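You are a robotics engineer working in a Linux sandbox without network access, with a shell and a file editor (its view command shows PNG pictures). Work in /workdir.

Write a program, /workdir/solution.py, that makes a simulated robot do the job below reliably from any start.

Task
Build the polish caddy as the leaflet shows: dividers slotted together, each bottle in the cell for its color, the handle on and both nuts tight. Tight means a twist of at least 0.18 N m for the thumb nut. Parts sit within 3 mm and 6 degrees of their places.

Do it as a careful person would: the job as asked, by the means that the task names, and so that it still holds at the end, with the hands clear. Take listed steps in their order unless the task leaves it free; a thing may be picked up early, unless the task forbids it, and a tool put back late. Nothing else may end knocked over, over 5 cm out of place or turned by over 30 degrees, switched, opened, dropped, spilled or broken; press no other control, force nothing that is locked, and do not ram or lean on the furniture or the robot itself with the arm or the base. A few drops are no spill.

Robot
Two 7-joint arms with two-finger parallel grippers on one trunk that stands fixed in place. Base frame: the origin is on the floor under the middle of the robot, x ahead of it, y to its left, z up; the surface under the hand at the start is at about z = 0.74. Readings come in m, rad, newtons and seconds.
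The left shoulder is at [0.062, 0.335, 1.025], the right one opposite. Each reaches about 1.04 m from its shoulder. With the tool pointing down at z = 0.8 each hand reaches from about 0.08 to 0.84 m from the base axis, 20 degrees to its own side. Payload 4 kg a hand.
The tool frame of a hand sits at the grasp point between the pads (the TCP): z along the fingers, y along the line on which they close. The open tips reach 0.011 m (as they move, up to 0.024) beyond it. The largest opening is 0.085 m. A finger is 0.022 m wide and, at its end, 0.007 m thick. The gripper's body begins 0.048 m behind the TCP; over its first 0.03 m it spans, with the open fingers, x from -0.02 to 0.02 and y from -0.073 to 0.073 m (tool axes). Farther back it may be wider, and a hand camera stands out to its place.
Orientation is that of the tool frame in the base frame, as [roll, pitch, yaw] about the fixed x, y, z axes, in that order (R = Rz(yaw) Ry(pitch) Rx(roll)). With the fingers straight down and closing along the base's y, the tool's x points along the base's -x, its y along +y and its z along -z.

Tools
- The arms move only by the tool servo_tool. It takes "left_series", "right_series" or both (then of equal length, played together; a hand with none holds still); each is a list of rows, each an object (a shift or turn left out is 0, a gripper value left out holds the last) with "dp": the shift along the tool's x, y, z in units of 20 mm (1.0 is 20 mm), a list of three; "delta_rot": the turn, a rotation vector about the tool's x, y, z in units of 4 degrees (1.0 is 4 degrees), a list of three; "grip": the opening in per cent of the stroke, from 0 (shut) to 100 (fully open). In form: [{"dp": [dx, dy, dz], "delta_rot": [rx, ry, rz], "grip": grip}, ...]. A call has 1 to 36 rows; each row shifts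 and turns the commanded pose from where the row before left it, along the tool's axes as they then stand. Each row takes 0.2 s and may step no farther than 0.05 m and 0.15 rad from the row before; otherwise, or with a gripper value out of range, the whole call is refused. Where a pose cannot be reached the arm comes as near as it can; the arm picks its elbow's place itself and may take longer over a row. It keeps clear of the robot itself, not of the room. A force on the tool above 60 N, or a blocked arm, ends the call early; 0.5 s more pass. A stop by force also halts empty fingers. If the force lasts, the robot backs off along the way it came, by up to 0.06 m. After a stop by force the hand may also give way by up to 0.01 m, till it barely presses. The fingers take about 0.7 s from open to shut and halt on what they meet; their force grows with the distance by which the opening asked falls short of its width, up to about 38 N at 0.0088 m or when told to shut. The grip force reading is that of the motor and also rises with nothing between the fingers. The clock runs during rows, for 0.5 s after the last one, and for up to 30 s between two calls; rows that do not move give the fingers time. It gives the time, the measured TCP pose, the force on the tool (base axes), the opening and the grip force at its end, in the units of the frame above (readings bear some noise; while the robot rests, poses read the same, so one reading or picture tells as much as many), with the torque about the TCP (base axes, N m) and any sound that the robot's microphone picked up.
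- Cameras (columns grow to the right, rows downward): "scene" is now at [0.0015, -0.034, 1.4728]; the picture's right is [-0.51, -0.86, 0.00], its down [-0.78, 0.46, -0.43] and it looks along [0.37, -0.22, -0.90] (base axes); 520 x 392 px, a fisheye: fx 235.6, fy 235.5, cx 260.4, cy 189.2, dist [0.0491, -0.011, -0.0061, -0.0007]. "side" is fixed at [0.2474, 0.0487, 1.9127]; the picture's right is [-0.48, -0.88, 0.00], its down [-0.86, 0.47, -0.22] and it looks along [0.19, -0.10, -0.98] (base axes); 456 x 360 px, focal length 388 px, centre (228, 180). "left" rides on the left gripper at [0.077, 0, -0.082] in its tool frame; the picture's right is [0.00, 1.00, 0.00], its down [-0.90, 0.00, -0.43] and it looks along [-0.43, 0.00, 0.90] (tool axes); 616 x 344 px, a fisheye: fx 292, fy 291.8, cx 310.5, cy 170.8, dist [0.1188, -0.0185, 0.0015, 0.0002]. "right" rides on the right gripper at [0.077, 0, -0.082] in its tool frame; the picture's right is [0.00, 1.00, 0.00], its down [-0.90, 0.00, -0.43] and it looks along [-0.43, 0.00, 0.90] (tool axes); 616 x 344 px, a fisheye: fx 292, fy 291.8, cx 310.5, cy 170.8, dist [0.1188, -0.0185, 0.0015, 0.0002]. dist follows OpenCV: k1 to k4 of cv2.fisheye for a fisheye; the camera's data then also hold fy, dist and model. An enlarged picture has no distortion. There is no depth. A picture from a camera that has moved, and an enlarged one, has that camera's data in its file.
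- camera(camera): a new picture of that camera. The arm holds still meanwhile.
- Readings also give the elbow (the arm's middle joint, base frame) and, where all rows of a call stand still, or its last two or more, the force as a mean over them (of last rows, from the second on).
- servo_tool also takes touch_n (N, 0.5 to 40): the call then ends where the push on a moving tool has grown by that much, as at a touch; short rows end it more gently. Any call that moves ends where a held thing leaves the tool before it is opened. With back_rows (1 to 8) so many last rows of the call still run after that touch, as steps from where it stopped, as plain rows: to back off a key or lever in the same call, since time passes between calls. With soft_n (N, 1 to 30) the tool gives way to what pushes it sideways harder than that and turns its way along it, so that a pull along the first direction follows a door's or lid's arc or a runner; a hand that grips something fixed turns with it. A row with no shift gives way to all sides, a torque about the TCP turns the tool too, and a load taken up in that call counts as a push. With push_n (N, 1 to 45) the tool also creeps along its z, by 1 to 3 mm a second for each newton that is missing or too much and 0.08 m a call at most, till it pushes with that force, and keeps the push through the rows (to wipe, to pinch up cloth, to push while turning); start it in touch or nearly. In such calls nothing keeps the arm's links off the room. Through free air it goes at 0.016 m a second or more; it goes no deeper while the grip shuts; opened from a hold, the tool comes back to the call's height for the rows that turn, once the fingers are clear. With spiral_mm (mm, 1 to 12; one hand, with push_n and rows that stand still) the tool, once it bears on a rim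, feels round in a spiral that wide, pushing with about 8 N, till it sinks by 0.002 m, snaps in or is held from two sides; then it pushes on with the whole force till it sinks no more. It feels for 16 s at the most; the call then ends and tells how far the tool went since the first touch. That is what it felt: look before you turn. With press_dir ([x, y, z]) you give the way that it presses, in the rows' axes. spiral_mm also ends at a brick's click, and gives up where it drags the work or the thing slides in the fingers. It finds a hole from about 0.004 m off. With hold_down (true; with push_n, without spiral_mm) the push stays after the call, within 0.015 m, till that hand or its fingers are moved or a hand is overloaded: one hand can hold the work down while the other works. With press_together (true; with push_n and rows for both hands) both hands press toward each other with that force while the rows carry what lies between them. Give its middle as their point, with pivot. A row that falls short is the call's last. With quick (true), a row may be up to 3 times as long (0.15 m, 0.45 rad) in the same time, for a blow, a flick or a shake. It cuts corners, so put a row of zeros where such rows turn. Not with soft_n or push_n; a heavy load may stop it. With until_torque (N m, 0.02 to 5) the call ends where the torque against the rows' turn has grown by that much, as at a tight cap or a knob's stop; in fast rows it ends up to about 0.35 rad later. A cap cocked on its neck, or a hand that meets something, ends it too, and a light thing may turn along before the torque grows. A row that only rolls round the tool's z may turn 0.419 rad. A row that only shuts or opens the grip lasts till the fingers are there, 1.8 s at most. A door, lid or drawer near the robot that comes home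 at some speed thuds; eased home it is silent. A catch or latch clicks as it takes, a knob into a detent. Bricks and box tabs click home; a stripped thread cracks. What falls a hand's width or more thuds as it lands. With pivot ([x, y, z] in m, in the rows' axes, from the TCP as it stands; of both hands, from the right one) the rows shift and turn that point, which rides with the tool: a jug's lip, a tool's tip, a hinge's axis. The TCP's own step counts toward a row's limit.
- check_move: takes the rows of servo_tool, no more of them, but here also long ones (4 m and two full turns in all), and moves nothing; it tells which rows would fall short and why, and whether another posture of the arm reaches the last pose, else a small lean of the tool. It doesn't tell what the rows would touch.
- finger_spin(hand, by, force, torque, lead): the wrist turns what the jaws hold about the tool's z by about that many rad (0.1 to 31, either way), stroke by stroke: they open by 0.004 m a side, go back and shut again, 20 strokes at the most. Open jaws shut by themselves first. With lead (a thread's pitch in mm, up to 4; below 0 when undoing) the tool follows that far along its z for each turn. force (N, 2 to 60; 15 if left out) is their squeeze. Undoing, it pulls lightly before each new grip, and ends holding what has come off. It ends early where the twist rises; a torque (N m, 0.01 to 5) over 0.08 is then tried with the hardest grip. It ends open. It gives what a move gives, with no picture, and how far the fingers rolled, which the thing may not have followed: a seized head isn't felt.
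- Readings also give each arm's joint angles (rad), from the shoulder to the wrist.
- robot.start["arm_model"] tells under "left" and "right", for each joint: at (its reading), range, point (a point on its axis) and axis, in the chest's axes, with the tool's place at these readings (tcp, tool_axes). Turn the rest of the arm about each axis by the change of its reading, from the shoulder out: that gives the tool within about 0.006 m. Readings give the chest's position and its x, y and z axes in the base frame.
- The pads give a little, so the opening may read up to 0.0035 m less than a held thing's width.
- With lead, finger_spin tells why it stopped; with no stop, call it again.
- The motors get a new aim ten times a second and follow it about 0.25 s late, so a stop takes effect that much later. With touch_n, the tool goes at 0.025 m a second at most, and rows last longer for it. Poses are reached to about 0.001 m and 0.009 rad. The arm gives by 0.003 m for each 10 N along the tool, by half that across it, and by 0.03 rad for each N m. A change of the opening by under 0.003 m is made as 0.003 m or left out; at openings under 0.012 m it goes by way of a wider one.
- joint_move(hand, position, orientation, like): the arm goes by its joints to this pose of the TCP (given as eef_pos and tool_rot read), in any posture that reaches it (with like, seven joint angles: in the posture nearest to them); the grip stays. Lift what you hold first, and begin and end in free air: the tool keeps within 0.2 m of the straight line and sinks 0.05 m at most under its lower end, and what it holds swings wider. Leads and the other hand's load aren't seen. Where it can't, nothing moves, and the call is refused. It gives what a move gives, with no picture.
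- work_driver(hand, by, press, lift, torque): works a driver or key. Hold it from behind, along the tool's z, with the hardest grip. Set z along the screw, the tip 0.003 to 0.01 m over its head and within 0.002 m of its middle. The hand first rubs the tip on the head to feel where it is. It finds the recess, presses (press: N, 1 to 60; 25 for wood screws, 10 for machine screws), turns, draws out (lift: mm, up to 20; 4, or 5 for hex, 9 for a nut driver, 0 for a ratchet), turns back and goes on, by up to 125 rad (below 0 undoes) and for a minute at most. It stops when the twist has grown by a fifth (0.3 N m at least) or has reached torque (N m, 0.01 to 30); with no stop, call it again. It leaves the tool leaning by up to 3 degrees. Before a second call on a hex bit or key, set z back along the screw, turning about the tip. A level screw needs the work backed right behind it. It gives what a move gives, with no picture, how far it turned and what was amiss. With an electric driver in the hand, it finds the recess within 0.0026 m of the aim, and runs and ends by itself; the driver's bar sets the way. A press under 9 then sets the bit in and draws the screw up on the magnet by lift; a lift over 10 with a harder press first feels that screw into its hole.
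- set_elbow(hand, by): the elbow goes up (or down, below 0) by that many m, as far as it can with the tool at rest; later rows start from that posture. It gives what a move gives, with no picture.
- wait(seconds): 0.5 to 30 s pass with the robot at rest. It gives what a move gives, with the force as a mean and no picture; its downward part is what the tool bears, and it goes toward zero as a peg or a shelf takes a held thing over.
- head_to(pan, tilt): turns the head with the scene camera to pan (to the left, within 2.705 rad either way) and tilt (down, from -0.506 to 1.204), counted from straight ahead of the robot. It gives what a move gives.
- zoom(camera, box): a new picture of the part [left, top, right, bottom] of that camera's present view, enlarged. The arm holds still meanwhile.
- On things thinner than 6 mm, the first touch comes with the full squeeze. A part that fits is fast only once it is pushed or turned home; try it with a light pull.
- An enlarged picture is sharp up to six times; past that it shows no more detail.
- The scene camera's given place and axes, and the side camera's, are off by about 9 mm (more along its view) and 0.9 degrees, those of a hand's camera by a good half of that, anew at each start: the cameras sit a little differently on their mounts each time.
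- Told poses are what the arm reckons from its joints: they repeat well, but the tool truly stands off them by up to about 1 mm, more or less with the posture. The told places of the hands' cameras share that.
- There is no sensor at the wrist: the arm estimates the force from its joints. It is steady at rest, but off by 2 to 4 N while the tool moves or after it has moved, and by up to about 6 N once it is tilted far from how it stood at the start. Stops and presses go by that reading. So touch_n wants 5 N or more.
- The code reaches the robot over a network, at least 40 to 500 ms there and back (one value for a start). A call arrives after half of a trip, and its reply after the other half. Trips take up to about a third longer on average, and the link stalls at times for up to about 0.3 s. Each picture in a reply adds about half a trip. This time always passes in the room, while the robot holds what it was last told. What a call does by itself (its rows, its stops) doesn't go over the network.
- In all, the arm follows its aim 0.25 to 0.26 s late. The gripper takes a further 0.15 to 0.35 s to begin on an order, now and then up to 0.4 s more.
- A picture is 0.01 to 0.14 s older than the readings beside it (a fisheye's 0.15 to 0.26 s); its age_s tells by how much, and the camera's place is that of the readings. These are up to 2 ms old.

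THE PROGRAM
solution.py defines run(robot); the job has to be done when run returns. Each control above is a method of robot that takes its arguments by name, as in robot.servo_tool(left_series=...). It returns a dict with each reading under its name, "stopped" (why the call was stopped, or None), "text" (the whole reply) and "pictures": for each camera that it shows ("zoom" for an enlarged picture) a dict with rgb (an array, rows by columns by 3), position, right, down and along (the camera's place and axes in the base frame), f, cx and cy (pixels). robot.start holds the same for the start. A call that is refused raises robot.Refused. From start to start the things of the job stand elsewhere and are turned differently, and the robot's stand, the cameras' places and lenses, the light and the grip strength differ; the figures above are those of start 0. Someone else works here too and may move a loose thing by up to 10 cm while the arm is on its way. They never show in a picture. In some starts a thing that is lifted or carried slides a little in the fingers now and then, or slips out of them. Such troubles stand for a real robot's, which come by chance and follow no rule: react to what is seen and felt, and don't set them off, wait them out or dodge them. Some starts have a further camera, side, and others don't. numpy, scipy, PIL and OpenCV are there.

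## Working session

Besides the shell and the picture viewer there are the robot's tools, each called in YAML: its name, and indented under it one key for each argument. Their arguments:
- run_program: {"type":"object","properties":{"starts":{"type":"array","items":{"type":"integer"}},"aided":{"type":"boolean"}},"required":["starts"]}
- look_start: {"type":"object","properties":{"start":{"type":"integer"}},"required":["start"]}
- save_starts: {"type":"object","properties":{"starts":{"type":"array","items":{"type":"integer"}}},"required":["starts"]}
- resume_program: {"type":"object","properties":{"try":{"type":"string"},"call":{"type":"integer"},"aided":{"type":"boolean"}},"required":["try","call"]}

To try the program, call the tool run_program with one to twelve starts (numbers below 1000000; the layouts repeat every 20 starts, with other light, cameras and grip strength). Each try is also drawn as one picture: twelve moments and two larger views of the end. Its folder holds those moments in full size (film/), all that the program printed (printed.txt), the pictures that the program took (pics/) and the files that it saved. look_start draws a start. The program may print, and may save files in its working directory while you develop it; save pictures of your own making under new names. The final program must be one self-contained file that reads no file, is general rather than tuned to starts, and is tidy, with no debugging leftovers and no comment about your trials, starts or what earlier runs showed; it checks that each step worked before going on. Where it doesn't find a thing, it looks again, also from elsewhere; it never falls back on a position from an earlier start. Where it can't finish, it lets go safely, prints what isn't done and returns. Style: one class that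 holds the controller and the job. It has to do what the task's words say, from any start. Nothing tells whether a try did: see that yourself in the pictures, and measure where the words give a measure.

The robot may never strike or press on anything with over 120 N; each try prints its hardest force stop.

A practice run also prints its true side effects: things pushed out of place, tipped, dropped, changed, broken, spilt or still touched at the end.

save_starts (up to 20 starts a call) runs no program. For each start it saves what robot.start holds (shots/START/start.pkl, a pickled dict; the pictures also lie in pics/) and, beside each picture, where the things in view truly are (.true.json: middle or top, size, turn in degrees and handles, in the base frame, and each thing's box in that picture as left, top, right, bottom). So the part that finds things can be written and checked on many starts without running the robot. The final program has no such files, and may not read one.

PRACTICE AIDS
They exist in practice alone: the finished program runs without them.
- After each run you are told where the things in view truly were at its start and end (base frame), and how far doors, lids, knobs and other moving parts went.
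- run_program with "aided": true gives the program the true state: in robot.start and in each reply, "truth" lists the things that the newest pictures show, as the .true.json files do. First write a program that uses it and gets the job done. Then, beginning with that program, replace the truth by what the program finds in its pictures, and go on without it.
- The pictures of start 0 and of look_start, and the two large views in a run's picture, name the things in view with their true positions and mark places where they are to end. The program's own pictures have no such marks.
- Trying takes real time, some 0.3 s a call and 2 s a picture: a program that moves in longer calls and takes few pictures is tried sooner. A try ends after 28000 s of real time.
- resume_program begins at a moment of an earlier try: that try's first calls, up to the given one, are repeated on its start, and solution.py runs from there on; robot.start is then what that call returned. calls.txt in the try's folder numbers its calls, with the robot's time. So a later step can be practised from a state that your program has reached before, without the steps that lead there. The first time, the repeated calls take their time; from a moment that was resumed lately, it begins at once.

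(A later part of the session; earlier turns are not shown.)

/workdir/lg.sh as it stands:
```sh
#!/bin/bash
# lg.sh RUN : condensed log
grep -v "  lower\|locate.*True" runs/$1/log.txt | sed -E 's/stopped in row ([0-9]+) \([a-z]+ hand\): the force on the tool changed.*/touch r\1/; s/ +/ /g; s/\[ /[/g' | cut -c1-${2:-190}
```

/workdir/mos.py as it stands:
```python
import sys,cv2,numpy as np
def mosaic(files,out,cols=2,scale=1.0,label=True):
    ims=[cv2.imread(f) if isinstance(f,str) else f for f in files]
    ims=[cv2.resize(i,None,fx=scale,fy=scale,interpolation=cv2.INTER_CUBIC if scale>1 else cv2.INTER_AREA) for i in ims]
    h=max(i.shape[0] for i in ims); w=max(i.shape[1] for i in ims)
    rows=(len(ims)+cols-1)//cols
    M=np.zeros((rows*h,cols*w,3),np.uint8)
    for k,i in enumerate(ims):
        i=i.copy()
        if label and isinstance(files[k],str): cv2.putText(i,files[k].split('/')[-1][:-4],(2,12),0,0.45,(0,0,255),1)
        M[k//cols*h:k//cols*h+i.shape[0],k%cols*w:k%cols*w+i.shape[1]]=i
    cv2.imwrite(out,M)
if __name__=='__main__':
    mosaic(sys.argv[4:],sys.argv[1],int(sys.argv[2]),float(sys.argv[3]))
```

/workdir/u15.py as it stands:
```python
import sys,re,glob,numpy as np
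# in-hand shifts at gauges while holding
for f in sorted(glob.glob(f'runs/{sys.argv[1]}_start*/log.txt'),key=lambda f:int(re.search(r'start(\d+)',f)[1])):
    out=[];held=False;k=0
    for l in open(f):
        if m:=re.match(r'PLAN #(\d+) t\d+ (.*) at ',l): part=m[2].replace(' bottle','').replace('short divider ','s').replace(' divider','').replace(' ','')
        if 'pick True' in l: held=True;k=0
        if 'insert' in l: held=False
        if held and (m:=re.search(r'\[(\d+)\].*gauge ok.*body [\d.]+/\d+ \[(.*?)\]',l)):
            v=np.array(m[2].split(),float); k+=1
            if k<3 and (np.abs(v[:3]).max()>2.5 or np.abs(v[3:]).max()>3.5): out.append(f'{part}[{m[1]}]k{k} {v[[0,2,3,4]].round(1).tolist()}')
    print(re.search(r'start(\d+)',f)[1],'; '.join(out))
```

run_program:
  starts: [13,14,15,16,17,18,19,0,3,5,11,1]
  aided: true

```text
start 13: the program ran to its end; ended at 200 s after 100 calls; force stops 0; side effects: none; picture: runs/024_start13/film.png
truly, at the start (base frame, m): caddy base middle [0.55, -0.028, 0.759], turned 89.0 degrees; long divider middle [0.597, 0.29, 0.767], turned -104.0 degrees; short divider middle [0.562, 0.359, 0.767], turned -104.0 degrees; short divider middle [0.534, 0.246, 0.767], turned -104.0 degrees; short divider middle [0.513, 0.371, 0.767], turned -104.0 degrees; short divider middle [0.486, 0.258, 0.767], turned -104.0 degrees; gel polish bottle middle [0.372, -0.473, 0.778], turned -90.0 degrees; gel polish bottle middle [0.549, -0.48, 0.778], turned 139.0 degrees; gel polish bottle middle [0.355, -0.235, 0.778], turned 59.0 degrees; gel polish bottle middle [0.434, -0.106, 0.778], turned -174.0 degrees; gel polish bottle middle [0.526, -0.285, 0.778], turned 111.0 degrees; gel polish bottle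 middle [0.409, -0.568, 0.778], turned 69.0 degrees; gel polish bottle middle [0.741, -0.138, 0.778], turned -152.0 degrees; gel polish bottle middle [0.463, -0.3, 0.778], turned -55.0 degrees; gel polish bottle middle [0.519, -0.41, 0.778], turned -111.0 degrees; gel polish bottle middle [0.725, -0.059, 0.778], turned -175.0 degrees
truly, at the end (base frame, m): caddy base middle [0.55, -0.028, 0.759], turned 89.0 degrees; long divider middle [0.597, 0.29, 0.767], turned -104.0 degrees; short divider middle [0.562, 0.359, 0.767], turned -104.0 degrees; short divider middle [0.534, 0.246, 0.767], turned -104.0 degrees; short divider middle [0.513, 0.371, 0.767], turned -104.0 degrees; short divider middle [0.486, 0.258, 0.767], turned -104.0 degrees; gel polish bottle middle [0.372, -0.473, 0.778], turned -90.0 degrees; gel polish bottle middle [0.549, -0.48, 0.778], turned 139.0 degrees; gel polish bottle middle [0.355, -0.235, 0.778], turned 59.0 degrees; gel polish bottle middle [0.434, -0.106, 0.778], turned -174.0 degrees; gel polish bottle middle [0.526, -0.285, 0.778], turned 111.0 degrees; gel polish bottle middle [0.409, -0.568, 0.778], turned 69.0 degrees; gel polish bottle middle [0.741, -0.138, 0.778], turned -152.0 degrees; gel polish bottle middle [0.463, -0.3, 0.778], turned -55.0 degrees; gel polish bottle middle [0.519, -0.41, 0.778], turned -111.0 degrees; gel polish bottle middle [0.725, -0.059, 0.778], turned -175.0 degrees
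Stopped: the cameras do not agree on where the base is.
Not done: long divider, short divider 1, short divider 2, short divider 3, short divider 4, pink bottle, purple bottle, blue bottle, white bottle, black bottle, red bottle, orange bottle, yellow bottle, green bottle, teal bottle, handle, nut 1, nut 2.

start 14: the program ran to its end; ended at 2108 s after 1610 calls; force stops 0; side effects: none; picture: runs/024_start14/film.png
truly, at the start (base frame, m): caddy base middle [0.365, -0.032, 0.759], turned 88.0 degrees; long divider middle [0.427, 0.279, 0.767], turned -95.0 degrees; short divider middle [0.382, 0.341, 0.767], turned -95.0 degrees; short divider middle [0.373, 0.225, 0.767], turned -95.0 degrees; short divider middle [0.332, 0.345, 0.767], turned -95.0 degrees; short divider middle [0.323, 0.23, 0.767], turned -95.0 degrees; gel polish bottle middle [0.438, -0.321, 0.778], turned -104.0 degrees; gel polish bottle middle [0.411, -0.609, 0.778], turned 171.0 degrees; gel polish bottle middle [0.327, -0.513, 0.778], turned -46.0 degrees; gel polish bottle middle [0.607, -0.194, 0.778], turned 75.0 degrees; gel polish bottle middle [0.293, -0.39, 0.778], turned 25.0 degrees; gel polish bottle middle [0.304, -0.259, 0.778], turned 120.0 degrees; gel polish bottle middle [0.476, 0.1, 0.778], turned -55.0 degrees; gel polish bottle middle [0.243, -0.152, 0.778], turned -57.0 degrees; gel polish bottle middle [0.438, -0.416, 0.778], turned -19.0 degrees; gel polish bottle middle [0.472, -0.181, 0.778], turned -55.0 degrees
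truly, at the end (base frame, m): caddy base middle [0.367, -0.046, 0.759], turned 90.0 degrees; long divider middle [0.367, -0.046, 0.773], turned -91.0 degrees; short divider middle [0.366, -0.066, 0.773], turned 180.0 degrees; short divider middle [0.366, -0.106, 0.773], turned 180.0 degrees; short divider middle [0.367, 0.014, 0.773], turned 180.0 degrees; short divider middle [0.367, -0.026, 0.773], turned 180.0 degrees; gel polish bottle middle [0.384, -0.128, 0.792], turned -73.0 degrees; gel polish bottle middle [0.386, -0.088, 0.792], turned -104.0 degrees; gel polish bottle middle [0.386, -0.048, 0.792], turned 31.0 degrees; gel polish bottle middle [0.386, -0.006, 0.792], turned 113.0 degrees; gel polish bottle middle [0.388, 0.032, 0.792], turned 84.0 degrees; gel polish bottle middle [0.346, -0.127, 0.792], turned 143.0 degrees; gel polish bottle middle [0.347, -0.086, 0.792], turned -93.0 degrees; gel polish bottle middle [0.347, -0.047, 0.792], turned -42.0 degrees; gel polish bottle middle [0.347, -0.008, 0.792], turned 46.0 degrees; gel polish bottle middle [0.347, 0.033, 0.792], turned -17.0 degrees
The caddy is built.

start 15: the program ran to its end; ended at 2000 s after 1373 calls; force stops 0; side effects: none; picture: runs/024_start15/film.png
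truly, at the start (base frame, m): caddy base middle [0.421, -0.163, 0.759], turned -86.0 degrees; long divider middle [0.436, 0.181, 0.767], turned -109.0 degrees; short divider middle [0.407, 0.252, 0.767], turned -109.0 degrees; short divider middle [0.37, 0.142, 0.767], turned -109.0 degrees; short divider middle [0.36, 0.268, 0.767], turned -109.0 degrees; short divider middle [0.322, 0.158, 0.767], turned -109.0 degrees; gel polish bottle middle [0.288, -0.44, 0.778], turned 45.0 degrees; gel polish bottle middle [0.379, -0.709, 0.778], turned -168.0 degrees; gel polish bottle middle [0.327, -0.159, 0.778], turned -78.0 degrees; gel polish bottle middle [0.287, -0.223, 0.778], turned 33.0 degrees; gel polish bottle middle [0.468, -0.388, 0.778], turned 109.0 degrees; gel polish bottle middle [0.315, -0.356, 0.778], turned 72.0 degrees; gel polish bottle middle [0.509, -0.492, 0.778], turned -50.0 degrees; gel polish bottle middle [0.537, -0.375, 0.778], turned 75.0 degrees; gel polish bottle middle [0.406, -0.396, 0.778], turned 71.0 degrees; gel polish bottle middle [0.48, -0.621, 0.778], turned -6.0 degrees
truly, at the end (base frame, m): caddy base middle [0.424, -0.17, 0.759], turned -85.0 degrees; long divider middle [0.424, -0.17, 0.773], turned -85.0 degrees; short divider middle [0.422, -0.15, 0.773], turned -175.0 degrees; short divider middle [0.418, -0.11, 0.773], turned -175.0 degrees; short divider middle [0.43, -0.229, 0.773], turned -175.0 degrees; short divider middle [0.426, -0.19, 0.773], turned -175.0 degrees; gel polish bottle middle [0.396, -0.094, 0.792], turned 103.0 degrees; gel polish bottle middle [0.4, -0.133, 0.792], turned -154.0 degrees; gel polish bottle middle [0.404, -0.172, 0.792], turned -155.0 degrees; gel polish bottle middle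 [0.409, -0.212, 0.792], turned -27.0 degrees; gel polish bottle middle [0.411, -0.252, 0.792], turned 164.0 degrees; gel polish bottle middle [0.436, -0.089, 0.792], turned 117.0 degrees; gel polish bottle middle [0.442, -0.129, 0.792], turned 28.0 degrees; gel polish bottle middle [0.444, -0.169, 0.792], turned 141.0 degrees; gel polish bottle middle [0.448, -0.209, 0.792], turned 144.0 degrees; gel polish bottle middle [0.451, -0.248, 0.792], turned 87.0 degrees
The caddy is built.

start 16: the program ran to its end; ended at 1720 s after 1331 calls; force stops 0; side effects: none; picture: runs/024_start16/film.png
truly, at the start (base frame, m): caddy base middle [0.503, -0.129, 0.759], turned 90.0 degrees; long divider middle [0.642, 0.248, 0.767], turned -91.0 degrees; short divider middle [0.593, 0.307, 0.767], turned -91.0 degrees; short divider middle [0.592, 0.191, 0.767], turned -91.0 degrees; short divider middle [0.543, 0.307, 0.767], turned -91.0 degrees; short divider middle [0.542, 0.191, 0.767], turned -91.0 degrees; gel polish bottle middle [0.601, -0.321, 0.778], turned -63.0 degrees; gel polish bottle middle [0.399, -0.187, 0.778], turned -3.0 degrees; gel polish bottle middle [0.453, -0.553, 0.778], turned 139.0 degrees; gel polish bottle middle [0.647, -0.534, 0.778], turned -98.0 degrees; gel polish bottle middle [0.619, -0.196, 0.778], turned 2.0 degrees; gel polish bottle middle [0.515, -0.466, 0.778], turned 86.0 degrees; gel polish bottle middle [0.773, -0.168, 0.778], turned 162.0 degrees; gel polish bottle middle [0.539, -0.404, 0.778], turned -160.0 degrees; gel polish bottle middle [0.686, -0.446, 0.778], turned -45.0 degrees; gel polish bottle middle [0.461, -0.397, 0.778], turned 57.0 degrees
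truly, at the end (base frame, m): caddy base middle [0.499, -0.13, 0.759], turned 90.0 degrees; long divider middle [0.499, -0.13, 0.773], turned -90.0 degrees; short divider middle [0.499, -0.15, 0.773], turned 0.0 degrees; short divider middle [0.499, -0.19, 0.773], turned 0.0 degrees; short divider middle [0.5, -0.07, 0.773], turned 0.0 degrees; short divider middle [0.5, -0.11, 0.773], turned 0.0 degrees; gel polish bottle middle [0.518, -0.209, 0.792], turned -47.0 degrees; gel polish bottle middle [0.518, -0.17, 0.792], turned 19.0 degrees; gel polish bottle middle [0.519, -0.132, 0.792], turned -141.0 degrees; gel polish bottle middle [0.519, -0.091, 0.792], turned -34.0 degrees; gel polish bottle middle [0.52, -0.049, 0.792], turned -57.0 degrees; gel polish bottle middle [0.478, -0.209, 0.792], turned 117.0 degrees; gel polish bottle middle [0.478, -0.17, 0.792], turned -126.0 degrees; gel polish bottle middle [0.478, -0.129, 0.792], turned -93.0 degrees; gel polish bottle middle [0.478, -0.091, 0.792], turned 27.0 degrees; gel polish bottle middle [0.479, -0.05, 0.792], turned 124.0 degrees
The caddy is built.

start 17: the program ran to its end; ended at 1980 s after 1331 calls; force stops 0; side effects: none; picture: runs/024_start17/film.png
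truly, at the start (base frame, m): caddy base middle [0.403, -0.104, 0.759], turned -95.0 degrees; long divider middle [0.591, 0.248, 0.767], turned -92.0 degrees; short divider middle [0.543, 0.308, 0.767], turned -92.0 degrees; short divider middle [0.539, 0.192, 0.767], turned -92.0 degrees; short divider middle [0.493, 0.309, 0.767], turned -92.0 degrees; short divider middle [0.489, 0.193, 0.767], turned -92.0 degrees; gel polish bottle middle [0.506, -0.264, 0.778], turned 171.0 degrees; gel polish bottle middle [0.723, -0.235, 0.778], turned -74.0 degrees; gel polish bottle middle [0.431, -0.417, 0.778], turned -121.0 degrees; gel polish bottle middle [0.655, -0.357, 0.778], turned 13.0 degrees; gel polish bottle middle [0.55, -0.079, 0.778], turned 111.0 degrees; gel polish bottle middle [0.544, -0.624, 0.778], turned 129.0 degrees; gel polish bottle middle [0.738, -0.098, 0.778], turned 152.0 degrees; gel polish bottle middle [0.552, -0.393, 0.778], turned -173.0 degrees; gel polish bottle middle [0.527, -0.164, 0.778], turned -67.0 degrees; gel polish bottle middle [0.543, -0.009, 0.778], turned 4.0 degrees
truly, at the end (base frame, m): caddy base middle [0.407, -0.094, 0.759], turned -94.0 degrees; long divider middle [0.407, -0.094, 0.773], turned -94.0 degrees; short divider middle [0.409, -0.074, 0.773], turned -4.0 degrees; short divider middle [0.411, -0.034, 0.773], turned -4.0 degrees; short divider middle [0.403, -0.154, 0.773], turned -4.0 degrees; short divider middle [0.406, -0.114, 0.773], turned -4.0 degrees; gel polish bottle middle [0.393, -0.013, 0.792], turned -165.0 degrees; gel polish bottle middle [0.39, -0.053, 0.792], turned -125.0 degrees; gel polish bottle middle [0.388, -0.094, 0.792], turned -73.0 degrees; gel polish bottle middle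 [0.385, -0.134, 0.792], turned 52.0 degrees; gel polish bottle middle [0.383, -0.172, 0.792], turned 124.0 degrees; gel polish bottle middle [0.433, -0.017, 0.792], turned -152.0 degrees; gel polish bottle middle [0.429, -0.056, 0.792], turned -169.0 degrees; gel polish bottle middle [0.427, -0.096, 0.792], turned -108.0 degrees; gel polish bottle middle [0.424, -0.135, 0.792], turned -27.0 degrees; gel polish bottle middle [0.422, -0.175, 0.792], turned 31.0 degrees
The caddy is built.

start 18: the program ran to its end; ended at 1885 s after 1561 calls; force stops 0; side effects: none; picture: runs/024_start18/film.png
truly, at the start (base frame, m): caddy base middle [0.528, -0.132, 0.759], turned 84.0 degrees; long divider middle [0.533, 0.262, 0.767], turned -81.0 degrees; short divider middle [0.475, 0.311, 0.767], turned -81.0 degrees; short divider middle [0.493, 0.196, 0.767], turned -81.0 degrees; short divider middle [0.425, 0.303, 0.767], turned -81.0 degrees; short divider middle [0.443, 0.189, 0.767], turned -81.0 degrees; gel polish bottle middle [0.387, -0.452, 0.778], turned 97.0 degrees; gel polish bottle middle [0.682, -0.41, 0.778], turned -1.0 degrees; gel polish bottle middle [0.337, -0.3, 0.778], turned -4.0 degrees; gel polish bottle middle [0.522, -0.61, 0.778], turned 63.0 degrees; gel polish bottle middle [0.398, -0.347, 0.778], turned 149.0 degrees; gel polish bottle middle [0.502, -0.457, 0.778], turned 126.0 degrees; gel polish bottle middle [0.391, 0.018, 0.778], turned 31.0 degrees; gel polish bottle middle [0.371, -0.237, 0.778], turned -173.0 degrees; gel polish bottle middle [0.566, -0.401, 0.778], turned 75.0 degrees; gel polish bottle middle [0.511, -0.542, 0.778], turned -58.0 degrees
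truly, at the end (base frame, m): caddy base middle [0.526, -0.16, 0.759], turned 84.0 degrees; long divider middle [0.526, -0.16, 0.773], turned -96.0 degrees; short divider middle [0.523, -0.18, 0.773], turned -6.0 degrees; short divider middle [0.519, -0.22, 0.773], turned 174.0 degrees; short divider middle [0.532, -0.1, 0.773], turned -6.0 degrees; short divider middle [0.528, -0.14, 0.773], turned 174.0 degrees; gel polish bottle middle [0.537, -0.242, 0.792], turned 124.0 degrees; gel polish bottle middle [0.542, -0.203, 0.792], turned 50.0 degrees; gel polish bottle middle [0.546, -0.162, 0.792], turned -60.0 degrees; gel polish bottle middle [0.55, -0.122, 0.792], turned 138.0 degrees; gel polish bottle middle [0.554, -0.084, 0.792], turned -173.0 degrees; gel polish bottle middle [0.496, -0.239, 0.792], turned 156.0 degrees; gel polish bottle middle [0.501, -0.198, 0.792], turned 37.0 degrees; gel polish bottle middle [0.506, -0.158, 0.792], turned -143.0 degrees; gel polish bottle middle [0.509, -0.119, 0.792], turned 139.0 degrees; gel polish bottle middle [0.514, -0.078, 0.792], turned 21.0 degrees
The caddy is built.

start 19: the program ran to its end; ended at 1888 s after 1414 calls; force stops 0; side effects: none; picture: runs/024_start19/film.png
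truly, at the start (base frame, m): caddy base middle [0.524, -0.142, 0.759], turned -94.0 degrees; long divider middle [0.511, 0.18, 0.767], turned -94.0 degrees; short divider middle [0.466, 0.242, 0.767], turned -94.0 degrees; short divider middle [0.457, 0.126, 0.767], turned -94.0 degrees; short divider middle [0.416, 0.245, 0.767], turned -94.0 degrees; short divider middle [0.407, 0.129, 0.767], turned -94.0 degrees; gel polish bottle middle [0.448, -0.366, 0.778], turned -163.0 degrees; gel polish bottle middle [0.569, -0.464, 0.778], turned 90.0 degrees; gel polish bottle middle [0.398, -0.264, 0.778], turned -94.0 degrees; gel polish bottle middle [0.346, -0.454, 0.778], turned 121.0 degrees; gel polish bottle middle [0.651, -0.508, 0.778], turned -118.0 degrees; gel polish bottle middle [0.458, -0.488, 0.778], turned -132.0 degrees; gel polish bottle middle [0.693, -0.374, 0.778], turned 8.0 degrees; gel polish bottle middle [0.488, -0.623, 0.778], turned -8.0 degrees; gel polish bottle middle [0.376, -0.319, 0.778], turned 0.0 degrees; gel polish bottle middle [0.372, -0.524, 0.778], turned -149.0 degrees
truly, at the end (base frame, m): caddy base middle [0.525, -0.144, 0.759], turned -94.0 degrees; long divider middle [0.525, -0.144, 0.773], turned -94.0 degrees; short divider middle [0.526, -0.124, 0.773], turned -4.0 degrees; short divider middle [0.529, -0.084, 0.773], turned 176.0 degrees; short divider middle [0.522, -0.203, 0.773], turned 176.0 degrees; short divider middle [0.524, -0.164, 0.773], turned 176.0 degrees; gel polish bottle middle [0.51, -0.063, 0.792], turned -136.0 degrees; gel polish bottle middle [0.507, -0.103, 0.792], turned 147.0 degrees; gel polish bottle middle [0.505, -0.145, 0.792], turned -64.0 degrees; gel polish bottle middle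 [0.503, -0.183, 0.792], turned 93.0 degrees; gel polish bottle middle [0.5, -0.224, 0.792], turned -63.0 degrees; gel polish bottle middle [0.549, -0.066, 0.792], turned -89.0 degrees; gel polish bottle middle [0.547, -0.105, 0.792], turned 56.0 degrees; gel polish bottle middle [0.545, -0.145, 0.792], turned 87.0 degrees; gel polish bottle middle [0.542, -0.185, 0.792], turned 53.0 degrees; gel polish bottle middle [0.54, -0.224, 0.792], turned -67.0 degrees
The caddy is built.

start 0: the program ran to its end; ended at 2363 s after 1487 calls; force stops 0; side effects: none; picture: runs/024_start0/film.png
truly, at the start (base frame, m): caddy base middle [0.365, -0.08, 0.759], turned 89.0 degrees; long divider middle [0.612, 0.225, 0.767], turned -84.0 degrees; short divider middle [0.557, 0.278, 0.767], turned -84.0 degrees; short divider middle [0.568, 0.162, 0.767], turned -84.0 degrees; short divider middle [0.507, 0.273, 0.767], turned -84.0 degrees; short divider middle [0.518, 0.158, 0.767], turned -84.0 degrees; gel polish bottle middle [0.36, -0.448, 0.778], turned 141.0 degrees; gel polish bottle middle [0.575, -0.31, 0.778], turned 156.0 degrees; gel polish bottle middle [0.298, -0.569, 0.778], turned 84.0 degrees; gel polish bottle middle [0.393, -0.374, 0.778], turned 101.0 degrees; gel polish bottle middle [0.458, -0.414, 0.778], turned -82.0 degrees; gel polish bottle middle [0.46, -0.267, 0.778], turned -147.0 degrees; gel polish bottle middle [0.493, -0.327, 0.778], turned -20.0 degrees; gel polish bottle middle [0.532, -0.226, 0.778], turned 26.0 degrees; gel polish bottle middle [0.464, -0.12, 0.778], turned 131.0 degrees; gel polish bottle middle [0.76, -0.178, 0.778], turned -148.0 degrees
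truly, at the end (base frame, m): caddy base middle [0.362, -0.061, 0.759], turned 90.0 degrees; long divider middle [0.362, -0.06, 0.773], turned -90.0 degrees; short divider middle [0.362, -0.08, 0.773], turned 0.0 degrees; short divider middle [0.362, -0.121, 0.773], turned 0.0 degrees; short divider middle [0.361, 0.0, 0.773], turned 0.0 degrees; short divider middle [0.362, -0.04, 0.773], turned 0.0 degrees; gel polish bottle middle [0.381, -0.141, 0.792], turned -166.0 degrees; gel polish bottle middle [0.382, -0.101, 0.792], turned 106.0 degrees; gel polish bottle middle [0.381, -0.061, 0.792], turned 86.0 degrees; gel polish bottle middle [0.381, -0.022, 0.792], turned 153.0 degrees; gel polish bottle middle [0.383, 0.019, 0.792], turned -29.0 degrees; gel polish bottle middle [0.341, -0.141, 0.792], turned -121.0 degrees; gel polish bottle middle [0.342, -0.101, 0.792], turned 43.0 degrees; gel polish bottle middle [0.341, -0.061, 0.792], turned 77.0 degrees; gel polish bottle middle [0.342, -0.021, 0.792], turned 163.0 degrees; gel polish bottle middle [0.342, 0.019, 0.792], turned -90.0 degrees
The caddy is built.

start 3: the program ran to its end; ended at 1323 s after 1133 calls; force stops 0; side effects: none; picture: runs/024_start3/film.png
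truly, at the start (base frame, m): caddy base middle [0.539, -0.127, 0.759], turned -89.0 degrees; long divider middle [0.499, 0.21, 0.767], turned -73.0 degrees; short divider middle [0.434, 0.251, 0.767], turned -73.0 degrees; short divider middle [0.468, 0.14, 0.767], turned -73.0 degrees; short divider middle [0.386, 0.237, 0.767], turned -73.0 degrees; short divider middle [0.42, 0.126, 0.767], turned -73.0 degrees; gel polish bottle middle [0.528, -0.495, 0.778], turned -150.0 degrees; gel polish bottle middle [0.365, -0.568, 0.778], turned 171.0 degrees; gel polish bottle middle [0.429, -0.548, 0.778], turned -21.0 degrees; gel polish bottle middle [0.71, -0.261, 0.778], turned 116.0 degrees; gel polish bottle middle [0.413, -0.378, 0.778], turned -107.0 degrees; gel polish bottle middle [0.38, -0.315, 0.778], turned 146.0 degrees; gel polish bottle middle [0.582, -0.356, 0.778], turned 3.0 degrees; gel polish bottle middle [0.766, -0.295, 0.778], turned 95.0 degrees; gel polish bottle middle [0.616, -0.514, 0.778], turned 53.0 degrees; gel polish bottle middle [0.38, 0.004, 0.778], turned 117.0 degrees
truly, at the end (base frame, m): caddy base middle [0.539, -0.127, 0.759], turned -89.0 degrees; long divider middle [0.539, -0.127, 0.773], turned -89.0 degrees; short divider middle [0.539, -0.107, 0.773], turned 2.0 degrees; short divider middle [0.538, -0.067, 0.773], turned 1.0 degrees; short divider middle [0.54, -0.187, 0.773], turned -179.0 degrees; short divider middle [0.539, -0.147, 0.773], turned -179.0 degrees; gel polish bottle middle [0.515, -0.048, 0.792], turned -17.0 degrees; gel polish bottle middle [0.518, -0.089, 0.792], turned -103.0 degrees; gel polish bottle middle [0.517, -0.13, 0.792], turned 170.0 degrees; gel polish bottle middle [0.518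, -0.168, 0.792], turned 161.0 degrees; gel polish bottle middle [0.52, -0.207, 0.792], turned -100.0 degrees; gel polish bottle middle [0.556, -0.047, 0.792], turned 175.0 degrees; gel polish bottle middle [0.558, -0.086, 0.792], turned -46.0 degrees; gel polish bottle middle [0.559, -0.126, 0.792], turned 31.0 degrees; gel polish bottle middle [0.56, -0.166, 0.792], turned 122.0 degrees; gel polish bottle middle [0.56, -0.206, 0.792], turned 134.0 degrees
Stopped: the nut 1 does not go into its place.
Not done: nut 1, nut 2.

start 5: the program ran to its end; ended at 2147 s after 1369 calls; force stops 0; side effects: none; picture: runs/024_start5/film.png
truly, at the start (base frame, m): caddy base middle [0.414, 0.01, 0.759], turned -91.0 degrees; long divider middle [0.51, 0.35, 0.767], turned -93.0 degrees; short divider middle [0.463, 0.41, 0.767], turned -93.0 degrees; short divider middle [0.458, 0.294, 0.767], turned -93.0 degrees; short divider middle [0.413, 0.413, 0.767], turned -93.0 degrees; short divider middle [0.408, 0.297, 0.767], turned -93.0 degrees; gel polish bottle middle [0.455, -0.384, 0.778], turned -53.0 degrees; gel polish bottle middle [0.338, -0.353, 0.778], turned -1.0 degrees; gel polish bottle middle [0.433, -0.228, 0.778], turned 178.0 degrees; gel polish bottle middle [0.267, -0.166, 0.778], turned -89.0 degrees; gel polish bottle middle [0.266, -0.426, 0.778], turned -61.0 degrees; gel polish bottle middle [0.409, -0.454, 0.778], turned -114.0 degrees; gel polish bottle middle [0.302, -0.49, 0.778], turned 125.0 degrees; gel polish bottle middle [0.356, -0.249, 0.778], turned -94.0 degrees; gel polish bottle middle [0.316, -0.095, 0.778], turned 107.0 degrees; gel polish bottle middle [0.578, -0.239, 0.778], turned -174.0 degrees
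truly, at the end (base frame, m): caddy base middle [0.417, 0.0, 0.759], turned -93.0 degrees; long divider middle [0.417, 0.0, 0.773], turned 87.0 degrees; short divider middle [0.417, 0.02, 0.773], turned 177.0 degrees; short divider middle [0.42, 0.06, 0.773], turned -3.0 degrees; short divider middle [0.413, -0.06, 0.773], turned 177.0 degrees; short divider middle [0.416, -0.02, 0.773], turned -3.0 degrees; gel polish bottle middle [0.4, 0.082, 0.792], turned -20.0 degrees; gel polish bottle middle [0.399, 0.042, 0.792], turned 43.0 degrees; gel polish bottle middle [0.396, -0.001, 0.792], turned -161.0 degrees; gel polish bottle middle [0.393, -0.039, 0.792], turned -72.0 degrees; gel polish bottle middle [0.393, -0.078, 0.792], turned -43.0 degrees; gel polish bottle middle [0.44, 0.078, 0.792], turned -57.0 degrees; gel polish bottle middle [0.439, 0.038, 0.792], turned -139.0 degrees; gel polish bottle middle [0.436, -0.002, 0.792], turned -53.0 degrees; gel polish bottle middle [0.435, -0.041, 0.792], turned 125.0 degrees; gel polish bottle middle [0.433, -0.081, 0.792], turned -130.0 degrees
The caddy is built.

start 11: the program ran to its end; ended at 2345 s after 1510 calls; force stops 0; side effects: none; picture: runs/024_start11/film.png
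truly, at the start (base frame, m): caddy base middle [0.55, 0.059, 0.759], turned -96.0 degrees; long divider middle [0.631, 0.421, 0.767], turned -83.0 degrees; short divider middle [0.574, 0.473, 0.767], turned -83.0 degrees; short divider middle [0.588, 0.357, 0.767], turned -83.0 degrees; short divider middle [0.525, 0.467, 0.767], turned -83.0 degrees; short divider middle [0.538, 0.352, 0.767], turned -83.0 degrees; gel polish bottle middle [0.413, -0.026, 0.778], turned -151.0 degrees; gel polish bottle middle [0.803, -0.168, 0.778], turned 96.0 degrees; gel polish bottle middle [0.487, -0.263, 0.778], turned -30.0 degrees; gel polish bottle middle [0.725, -0.18, 0.778], turned 137.0 degrees; gel polish bottle middle [0.511, -0.354, 0.778], turned -13.0 degrees; gel polish bottle middle [0.399, -0.09, 0.778], turned 79.0 degrees; gel polish bottle middle [0.685, -0.324, 0.778], turned -123.0 degrees; gel polish bottle middle [0.413, -0.249, 0.778], turned 121.0 degrees; gel polish bottle middle [0.539, -0.152, 0.778], turned -176.0 degrees; gel polish bottle middle [0.566, -0.244, 0.778], turned -115.0 degrees
truly, at the end (base frame, m): caddy base middle [0.544, 0.043, 0.759], turned -101.0 degrees; long divider middle [0.544, 0.043, 0.773], turned 79.0 degrees; short divider middle [0.548, 0.063, 0.773], turned 169.0 degrees; short divider middle [0.555, 0.102, 0.773], turned -11.0 degrees; short divider middle [0.531, -0.016, 0.773], turned 169.0 degrees; short divider middle [0.54, 0.023, 0.773], turned -11.0 degrees; gel polish bottle middle [0.54, 0.125, 0.792], turned -135.0 degrees; gel polish bottle middle [0.532, 0.086, 0.792], turned 126.0 degrees; gel polish bottle middle [0.524, 0.044, 0.792], turned -5.0 degrees; gel polish bottle middle [0.516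, 0.007, 0.792], turned 150.0 degrees; gel polish bottle middle [0.508, -0.033, 0.792], turned 25.0 degrees; gel polish bottle middle [0.578, 0.117, 0.792], turned 107.0 degrees; gel polish bottle middle [0.571, 0.078, 0.792], turned -66.0 degrees; gel polish bottle middle [0.564, 0.038, 0.792], turned 161.0 degrees; gel polish bottle middle [0.555, -0.001, 0.792], turned -145.0 degrees; gel polish bottle middle [0.548, -0.04, 0.792], turned -75.0 degrees
The caddy is built.

start 1: the program ran to its end; ended at 1877 s after 1545 calls; force stops 0; side effects: none; picture: runs/024_start1/film.png
truly, at the start (base frame, m): caddy base middle [0.522, -0.004, 0.759], turned -87.0 degrees; long divider middle [0.568, 0.318, 0.767], turned -89.0 degrees; short divider middle [0.517, 0.376, 0.767], turned -89.0 degrees; short divider middle [0.519, 0.26, 0.767], turned -89.0 degrees; short divider middle [0.467, 0.375, 0.767], turned -89.0 degrees; short divider middle [0.469, 0.259, 0.767], turned -89.0 degrees; gel polish bottle middle [0.405, -0.244, 0.778], turned 73.0 degrees; gel polish bottle middle [0.367, -0.05, 0.778], turned -153.0 degrees; gel polish bottle middle [0.424, -0.177, 0.778], turned 131.0 degrees; gel polish bottle middle [0.695, -0.414, 0.778], turned 21.0 degrees; gel polish bottle middle [0.692, -0.143, 0.778], turned 77.0 degrees; gel polish bottle middle [0.55, -0.241, 0.778], turned -26.0 degrees; gel polish bottle middle [0.587, -0.391, 0.778], turned -70.0 degrees; gel polish bottle middle [0.627, -0.29, 0.778], turned 26.0 degrees; gel polish bottle middle [0.452, -0.346, 0.778], turned 67.0 degrees; gel polish bottle middle [0.368, 0.011, 0.778], turned -23.0 degrees
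truly, at the end (base frame, m): caddy base middle [0.527, 0.043, 0.759], turned -88.0 degrees; long divider middle [0.527, 0.042, 0.773], turned -88.0 degrees; short divider middle [0.526, 0.063, 0.773], turned -178.0 degrees; short divider middle [0.525, 0.102, 0.773], turned 2.0 degrees; short divider middle [0.529, -0.017, 0.773], turned -178.0 degrees; short divider middle [0.528, 0.023, 0.773], turned 2.0 degrees; gel polish bottle middle [0.504, 0.121, 0.792], turned 91.0 degrees; gel polish bottle middle [0.506, 0.082, 0.792], turned -141.0 degrees; gel polish bottle middle [0.508, 0.041, 0.792], turned 149.0 degrees; gel polish bottle middle [0.508, 0.002, 0.792], turned 80.0 degrees; gel polish bottle middle [0.509, -0.039, 0.792], turned 113.0 degrees; gel polish bottle middle [0.544, 0.122, 0.792], turned 3.0 degrees; gel polish bottle middle [0.546, 0.083, 0.792], turned -6.0 degrees; gel polish bottle middle [0.547, 0.042, 0.792], turned 80.0 degrees; gel polish bottle middle [0.549, 0.003, 0.792], turned 135.0 degrees; gel polish bottle middle [0.55, -0.036, 0.792], turned -13.0 degrees
The caddy is built.
```

```bash
cd /workdir && python3 ev.py 024; python3 u15.py 024; grep -h "stroke counted" runs/024_start1/log.txt | cut -c10-
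```

```text
0 |s2: ins!16 ins!13 |s4: ins!24 ins!25 |nut1: c!nut[116]0.00 loc!nut pick! c!nut[117]0.00 loc+nut againR914 END 2362. 1487 2754.
1 |nut1: g![106]0.75/0.29 ins!23 |nut2: ins!13*2 END 1877. 1545 2511.
3 |s1: ins!25 ins!24*2 againL196 |s3: ins!23 |red: LOST#645(571.3,-236.8,112.1,13.1)None DROP#646 travel! c!red[82]0.09 loc+red againR655 |yellow: LOST#752(428.1,-547.3,37.0,-25.0)None DROP#753 travel! c!yellow[98]0.00 loc+yellow againR762 |nut1: c!nut[125]0.00 loc+nut pick! againR954 LOST#965(359.2,-299.4,104.5,10.1)None DROP#966 travel! c!nut[129]0.00 loc+nut againR975 g![133]0.79/0.21 ins!53 g![134]0.80/0.17 ins!54 g![135]0.79/0.20 ins!53 againR1011 g![137]0.85/0.25 ins!52 g![138]0.80/0.25 ins!53 g![139]0.80/0.25 ins!53 againR1035 g![141]0.82/0.25 ins!53 g![142]0.81/0.27 ins!53 g![143]0.80/0.24 ins!53 againR1059 g![145]0.80/0.28 ins!53 g![146]0.79/0.29 ins!53 g![147]0.82/0.29 ins!53 againR1083 g![149]0.82/0.30 ins!53 g![150]0.79/0.28 ins!53 g![151]0.83/0.24 ins!53 againR1107 g![153]0.81/0.23 ins!53 g![154]0.82/0.19 ins!53 g![155]0.82/0.24 ins!52 END 1323. 1133 1408.
5 END 2146. 1369 2553.
11 |s4: ins!23 |nut1: g![124]0.59/0.30 sits! againR1151 END 2344. 1510 2750.
13 |: loc!base cal! loc!base cal! loc!base cal! END 199.2 100 192.8
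14 |s4: ins!22 ins!23 |nut1: c!nut[110]0.00 loc+nut pick! againL873 ins!12 |nut2: c!base[150]0.32 screw! g![151]0.37/0.20 sits! c!base[152]0.44 loc+base againR1515 g![157]0.71/0.04 sits! againR1568 END 2108. 1610 2615.
15 END 1999. 1373 2477.
16 END 1720. 1331 2256.
17 END 1980. 1331 2449.
18 |s1: ins!23 |nut1: c!nut[107]0.00 loc!nut pick! c!nut[108]0.00 loc+nut againL839 c!base[126]0.19 screw! g![127]0.28/0.01 sits! c!base[128]0.25 loc+base againR1141 END 1884. 1561 2527.
19 |nut2: pick! c!nut[123]0.00 loc+nut againR1095 END 1888. 1414 2394.
0 
1 
3 
5 
11 s2[18]k1 [-1.1, 2.7, 0.3, -0.4]
13 
14 
15 
16 
17 
18 s3[28]k1 [-1.2, 2.5, 0.1, -4.6]
19 white[57]k1 [2.0, -3.3, 1.3, -1.1]
 counted 1.50 grip 37 w 0000000000000 twist 0.20
 counted 1.33 grip 37 w 2222000000000 twist 0.16
 counted 1.17 grip 37 w 0000000000000 twist 0.24
 counted 1.00 grip 37 w 1111100000000 twist 0.11
 counted 0.83 grip 37 w 1100000000000 twist 0.04
 counted 0.67 grip 37 w 0000000000000 twist 0.05
 counted 0.50 grip 37 w 1110000000000 twist 0.11
 counted 0.33 grip 37 w 0000000000000 twist 0.09
 counted 0.17 grip 37 w 0000000000000 twist 0.24
 counted 0.00 grip 36 w 0000000000000 twist 0.05
 counted 0.00 grip 37 w 0000111111110 twist 0.37
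 counted 0.00 grip 37 w 102 twist 0.40
 counted 0.00 grip 36 w 00001112 twist 0.54
 counted 1.54 grip 37 w 0000000000000 twist 0.21
 counted 1.38 grip 37 w 0000000000000 twist 0.23
 counted 1.21 grip 37 w 0000000000000 twist 0.09
 counted 1.04 grip 38 w 0000000000000 twist 0.34
 counted 0.88 grip 37 w 0000000000000 twist 0.09
 counted 0.71 grip 37 w 0000000000000 twist -0.01
 counted 0.54 grip 37 w 2222000000000 twist 0.05
 counted 0.38 grip 36 w 0000000000000 twist 0.12
 counted 0.21 grip 37 w 0000000000000 twist 0.09
 counted 0.04 grip 37 w 000112 twist 0.33
 counted 0.00 grip 37 w 221012 twist 0.22
```

```bash
cd /workdir && for s in 1 18; do echo == $s; ./lg.sh 024_start$s 150 | sed -n '/PLAN.*nut 1/,$p' | grep -v "TRUTH\|touch\|gauge ok" | sed -E 's/.*confirm base (True|False) ([0-9.]+)\/[0-9]+ moved/c \2/; s/stroke counted//; s/grip [0-9]+ w//' | tr '\n' ';' | sed 's/PLAN/\nPLAN/g' | cut -c1-2600; echo; done
```

```text
== 1

PLAN #796 t975 nut 1 at (392.2,103.4,-0.0,-4.7) right lean 15 effort 4.7 ; [103] #801 confirm nut 1 True 0.65/147 moved [0.67 -0.82 -0.16]; [104] #804 confirm nut 1 True 0.64/144 moved [0.01 -0.15 0.04]; #807 pick True 0.0264; [106] #821 gauge FAIL base 0.75/627 [0.18 -0.36 0.43 0.14] body 0.29/50 [-1.09 -0.09 -0.02 0. 0. 0. ] rel [0.21 -0.06 22.23 -0.28 0.54 0.04]; #821 insert False height 22.9; #838 insert True height 6.1;c 0.69 [-0.06 0.49 -0.04];c 0.71 [-0.02 0.1 0.05];c 0.70 [-0.37 0.54 0.07];c 0.69 [-1.34 1.1 0.38];  1.50  0000000000000 twist 0.20;c 0.71 [-4.88 0.43 -0.02];  1.33  2222000000000 twist 0.16;c 0.70 [-2.63 1.06 0.29];  1.17  0000000000000 twist 0.24;c 0.70 [-1.38 -1.65 -0.47];  1.00  1111100000000 twist 0.11;c 0.69 [-5.46 -0.54 -0.06];  0.83  1100000000000 twist 0.04;c 0.70 [-7.99 0.91 0.16];  0.67  0000000000000 twist 0.05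;c 0.70 [-5.29 -1.95 -0.7 ];  0.50  1110000000000 twist 0.11;c 0.68 [-7.86 2.06 0.65];  0.33  0000000000000 twist 0.09;c 0.69 [-6.22 1.5 0.5 ];  0.17  0000000000000 twist 0.24;c 0.68 [-4.78 0.56 -0.16];  0.00  0000000000000 twist 0.05;c 0.68 [2.76 0.8 0.25];  0.00  0000111111110 twist 0.37;c 0.70 [-3.97 1.56 0.03];  0.00  102 twist 0.40;c 0.67 [0.64 -1.07 -0.03];  0.00  00001112 twist 0.54; screw True; sits True;
PLAN #1169 t1427 nut 2 at (412.3,304.5,-0.0,7.4) left lean 15 effort 7.5 ; [127] #1174 confirm nut 2 True 0.50/147 moved [-0.25 -1.05 0. ]; [128] #1177 confirm nut 2 True 0.51/143 moved [0.14 0.07 -0.03]; #1180 pick True 0.0264; #1199 insert False height 12.6; #1222 insert False height 12.9; #1241 insert True height 6.0;c 0.71 [-0.29 -0.81 -0.06];c 0.71 [-0.1 -0.17 0.07];c 0.71 [0.32 -0.06 0.02];c 0.72 [0.08 -0.09 0.07];c 0.72 [-0.24 -0.38 0.11];  1.54  0000000000000 twist 0.21;c 0.68 [2.74 0.02 0.02];  1.38  0000000000000 twist 0.23;c 0.68 [-5.21 2.97 -1.04];  1.21  0000000000000 twist 0.09;c 0.67 [-0.04 0.09 -0.01];  1.04  0000000000000 twist 0.34;c 0.68 [10.54 -4.13 0.35];  0.88  0000000000000 twist 0.09;c 0.66 [-2.7 2.19 -0.54];  0.71  0000000000000 twist -0.01;c 0.66 [2.5 0.15 -0.07];  0.54  2222000000000 twist 0.05;c 0.66 [-0.35 0.24 -0.03];  0.38  0000000000000 twist 0.12;c 0.66 [1.37 0.4 -0.24];  0.21  0000000000000 twist 0.09;c 0.66 [0.28 0.35 -0.01];  0.04  000112 twist 0.33;c 0.65 [-5.1 0.42 -0.32];  0.00  221012 twist 0.22; screw True; sits True;END 1877.0 1545 2511.1047077178955 [];

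== 18

PLAN #822 t967 nut 1 at (358.3,226.7,-0.0,9.1) left lean 15 effort 4.9 ; [106] #827 confirm nut 1 True 0.50/148 moved [1.01 0.07 0.13]; [107] #830 confirm nut 1 False 0.00/143 moved [0. 0. 0.]; locate nut 1 False ; #830 pick False 0.0552; [108] #839 confirm nut 1 False 0.00/97 moved [0. 0. 0.];
PLAN #839 t990 nut 1 at (369.8,301.9,-0.0,16.1) left lean 15 effort 4.9 ; [110] #844 confirm nut 1 True 0.57/148 moved [0.84 -0.22 0.85]; [111] #847 confirm nut 1 True 0.46/144 moved [-0.01 -0.38 0.97]; #850 pick True 0.0267; #869 insert True height 6.5;c 0.73 [0.15 0.28 0.09];c 0.73 [-0.43 0.35 0.02];c 0.73 [0.19 -0.06 0.03];c 0.73 [-0.15 0.18 0.01];  1.49  1110000000000 twist 0.05;c 0.73 [-0.87 -0.05 0.08];  1.32  2210000000000 twist 0.02;c 0.74 [0.57 0.16 0.01];  1.15  0000000000000 twist -0.11;c 0.74 [-5.64 -0.01 0. ];  0.99  0000000000000 twist 0.09;c 0.74 [0.12 -0.04 -0.07];  0.82  0000000000000 twist 0.12;c 0.73 [-4.96 0.11 -0.04];  0.65  0000000000000 twist 0.07;c 0.73 [0.21 -0.37 -0.11];  0.49  1111111000000 twist 0.10;c 0.71 [-0.9 -1.1 -0.37];  0.32  1000112 twist 0.23;c 0.67 [1.01 -0.17 -0.05];  0.24  8989898989898888888887830 twist 0.31;c 0.19 [0. 0. 0.]; screw False; [127] #1132 gauge FAIL base 0.28/722 [-0.35 3.1 0.42 0.44] body 0.01/82 [-0.03 0.02 0.12 -0. -0. -0. ] rel [0.32 -4.25 -0.32 -0.05 -0.01 -0.44]; sits False;c 0.25 [0. 0. 0.];
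PLAN #1141 t1367 nut 1 at (537.5,-19.2,18.1,84.3) right lean 15 effort 5.2 ;c 0.61 [-1.04 -0.34 0.17];c 0.54 [0.48 0.15 -0.03];  0.07  12221012 twist 0.77;c 0.71 [0.26 -0.34 -0.12];  0.00  0111100111100 twist 0.44;c 0.74 [-2.56 -0.1 -0.42];  0.00  0011110011110 twist 0.30;c 0.75 [0.29 -0.17 -0.22];  0.00  112222102 twist 0.34; screw True; sits True;
PLAN #1228 t1464 nut 2 at (423.3,77.2,-0.0,18.2) right lean 15 effort 5.7 ; [137] #1233 confirm nut 2 True 0.61/147 moved [2.06 -0.26 -0. ]; [138] #1236 confirm nut 2 True 0.62/144 moved [-0.2 0.12 0.04]; #1239 pick True 0.0267; #1264 insert True height 5.8;c 0.74 [0.57 -0.75 -0.19];c 0.76 [0.4 -0.07 0. ];c 0.75 [0.39 -0.44 0.14];c 0.76 [0.3 -0.12 0.13];  1.50  1111111111100 twist 0.32;c 0.78 [-0.48 -0.7 0.02];  1.33  0000000000000 twist 0.15;c 0.77 [6.49 -0.51 0.2 ];  1.17  0000000000000 twist 0.17;c 0.77 [3.21 -0.24 -0.04];  1.00  0000000000000 twist 0.12;c 0.78 [0.35 0.14 0.05];  0.83  0000000000000 twist 0.26;c 0.77 [-1.33 -0.48 0.08];  0.67  0000000000000 twist 0.04;c 0.78 [0.23 -0.21 0.01];  0.50  0000000000000 twist 0.33;c 0.77 [-1.68 -0.67 -0.03];  0.33  0000000000000 twist 0.34;c 0.78 [0.05 -0.1 0.02];  0.17  0000000000000 twist 0.24;c 0.77 [-0.24 -0.2 0. ];  0.00  00112 twist 0.26;c 0.76 [-0.3 0.44 -0.04];  0.00  21100012 twist 0.33; screw True; sits True;END 1884.6 1561 2527.53572845459 [];
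```

```bash
cd /workdir && ./lg.sh 024_start3 200 | grep -A7 "LOST" | grep -v "touch\|gauge" | cut -c1-170; python3 mos.py v/m1.jpg 1 0.8 runs/024_start3/133_gauge_nut_1.jpg
```

```text
 #645 LOST red bottle (571.3,-236.8,112.1,13.1) None
 #646 t764 right z189.1 hd13 w0.0 F[-0.1, 0.3, 0.7] T[0.13, 0.07, -0.07] stopped in row 8 (right hand): the held thing left the tool; the commanded pose is now the measur
 TRUTH 646 gel polish bottle [0.564, -0.366, 0.757] 172.0 90
 TRAVEL right False [-52.71 189. -20.1 -0.2 -0.03 18.25] [2. 35. -15. 81. 10. 65. -5.]
 [82] #655 confirm red bottle False 0.09/153 moved [0. 0. 0.]
PLAN #655 t772 red bottle at (573.1,-328.4,16.5,-9.7) right lean 40 effort 10.6 
 [84] #660 confirm red bottle True 0.72/224 moved [-3.47 0. 0. ]
 [85] #663 confirm red bottle True 0.71/173 moved [-0.01 -0. -0. ]
--
 #752 LOST yellow bottle (428.1,-547.3,37.0,-25.0) None
 #753 t898 right z114.0 hd-25 w0.0 F[-0.3, 0.7, -1.3] T[-0.21, 0.02, -0.11] stopped in row 1 (right hand): the held thing left the tool; the commanded pose is now the mea
 TRUTH 753 gel polish bottle [0.384, -0.582, 0.757] -53.0 90
 TRAVEL right False [-367.39 222.98 55. 0.04 -0.12 71.42] [-37. 30. -8. 106. 6. 44. 0.]
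 [98] #762 confirm yellow bottle False 0.00/86 moved [0. 0. 0.]
PLAN #762 t906 yellow bottle at (416.5,-559.5,16.5,-53.0) right lean 40 effort 12.4 
 [100] #767 confirm yellow bottle True 0.84/225 moved [-1.06 0. -0. ]
 [101] #770 confirm yellow bottle True 0.74/174 moved [0.2 0. 0. ]
--
 #965 LOST nut 1 (359.2,-299.4,104.5,10.1) None
 #966 t1162 right z133.4 hd10 w0.0 F[-0.2, -0.4, -1.5] T[0.13, 0.06, -0.12] stopped in row 4 (right hand): the held thing left the tool; the commanded pose is now the mea
 TRAVEL right False [-27.88 181.76 -27.22 -22.73 0.01 -85.41] [7. 25. 0. 114. 1. 56. 3.]
 [129] #975 confirm nut 1 False 0.00/103 moved [0. -0. 0.]
PLAN #975 t1171 nut 1 at (374.9,-334.8,-0.0,8.9) right lean 15 effort 5.5 
 [131] #980 confirm nut 1 True 0.49/150 moved [3.33 1.09 -0.64]
 [132] #983 confirm nut 1 True 0.60/144 moved [0.43 -0.47 0.23]
 #986 pick True 0.0259
```

View /workdir/v/m1.jpg

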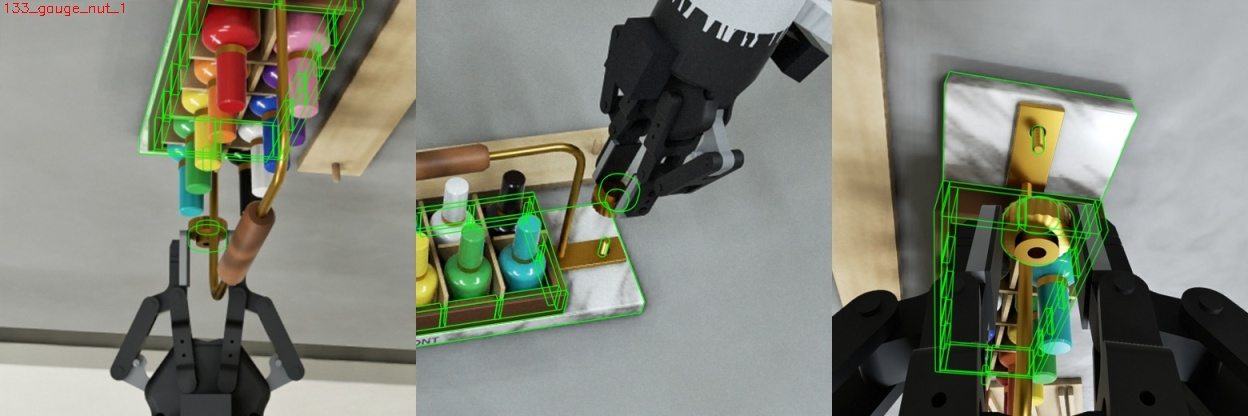

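```bash
cd /workdir
cat runs/024_start13/log.txt | cut -c1-200 | head -20; ls runs/024_start13/pics | grep png | head -24 | tr '\n' ' '; cd runs/024_start13/pics; python3 /workdir/mos.py /workdir/v/m1.jpg 5 0.42 $(ls *zoom.png | sed -n '6,14p')
```

```text
   rest left [-17.  22. -39.  87.  14.  76. 156.] [-34.  19.  19.  79. -31. 105. -50.]
   rest right [-11.  30. -46.  79.  21.  80. 145.] [-37.  20.  15.  77. -28. 103. -51.]
  locate leaflet True (797.4,208.0,0.0,-81.1) tilt 0
  locate base True (559.3,-25.1,0.0,88.8) tilt 0
   rest right [ 28.  46. -29.  50.  20.  88.  63.] [-38.  20.  14.  76. -27. 103. -52.]
  locate base False 
calibrate False (559.3,-25.1,0.0,88.8) [-0.  0. -0.  0. -0. -0.] [-0. -0.  0.  0.  0.  0.] [0. 0. 0. 0. 0. 0.]
  locate leaflet True (797.4,208.1,0.0,-81.1) tilt 0
  locate base True (559.4,-25.0,0.0,88.8) tilt 0
   rest right [ 27.  46. -31.  49.  21.  89.  62.] [-40.  20.  11.  77. -27. 102. -52.]
  locate base False 
calibrate False (559.4,-25.0,0.0,88.8) [-0.  0. -0.  0. -0. -0.] [-0. -0.  0.  0.  0.  0.] [0. 0. 0. 0. 0. 0.]
  locate leaflet True (797.3,208.1,0.0,-81.1) tilt 0
  locate base True (559.4,-25.0,0.0,88.8) tilt 0
  TRAVEL right True [ 0.13 -3.04  0.06  0.08  0.18 -0.01] [-41.  20.   8.  76. -26. 102. -54.]
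   rest right [ 26.  47. -32.  49.  22.  89.  62.] [-41.  20.   8.  76. -26. 102. -54.]
  locate base False 
calibrate False (559.4,-25.0,0.0,88.8) [-0.  0. -0.  0. -0. -0.] [-0. -0.  0.  0.  0.  0.] [0. 0. 0. 0. 0. 0.]
END 199.2 100 192.8403868675232 ['long divider', 'short divider 1', 'short divider 2', 'short divider 3', 'short divider 4', 'pink bottle', 'purple bottle', 'blue bottle', 'white bottle', 'black bottl
000_left.png 000_right.png 000_scene.png 000_side.png 009_scene.png 010_zoom.png 011_zoom.png 012_zoom.png 013_zoom.png 014_zoom.png 019_zoom.png 023_zoom.png 027_zoom.png 031_zoom.png 035_zoom.png 039_zoom.png 043_zoom.png 047_zoom.png 048_zoom.png 049_zoom.png 051_zoom.png 052_zoom.png 053_zoom.png 054_zoom.png 
```

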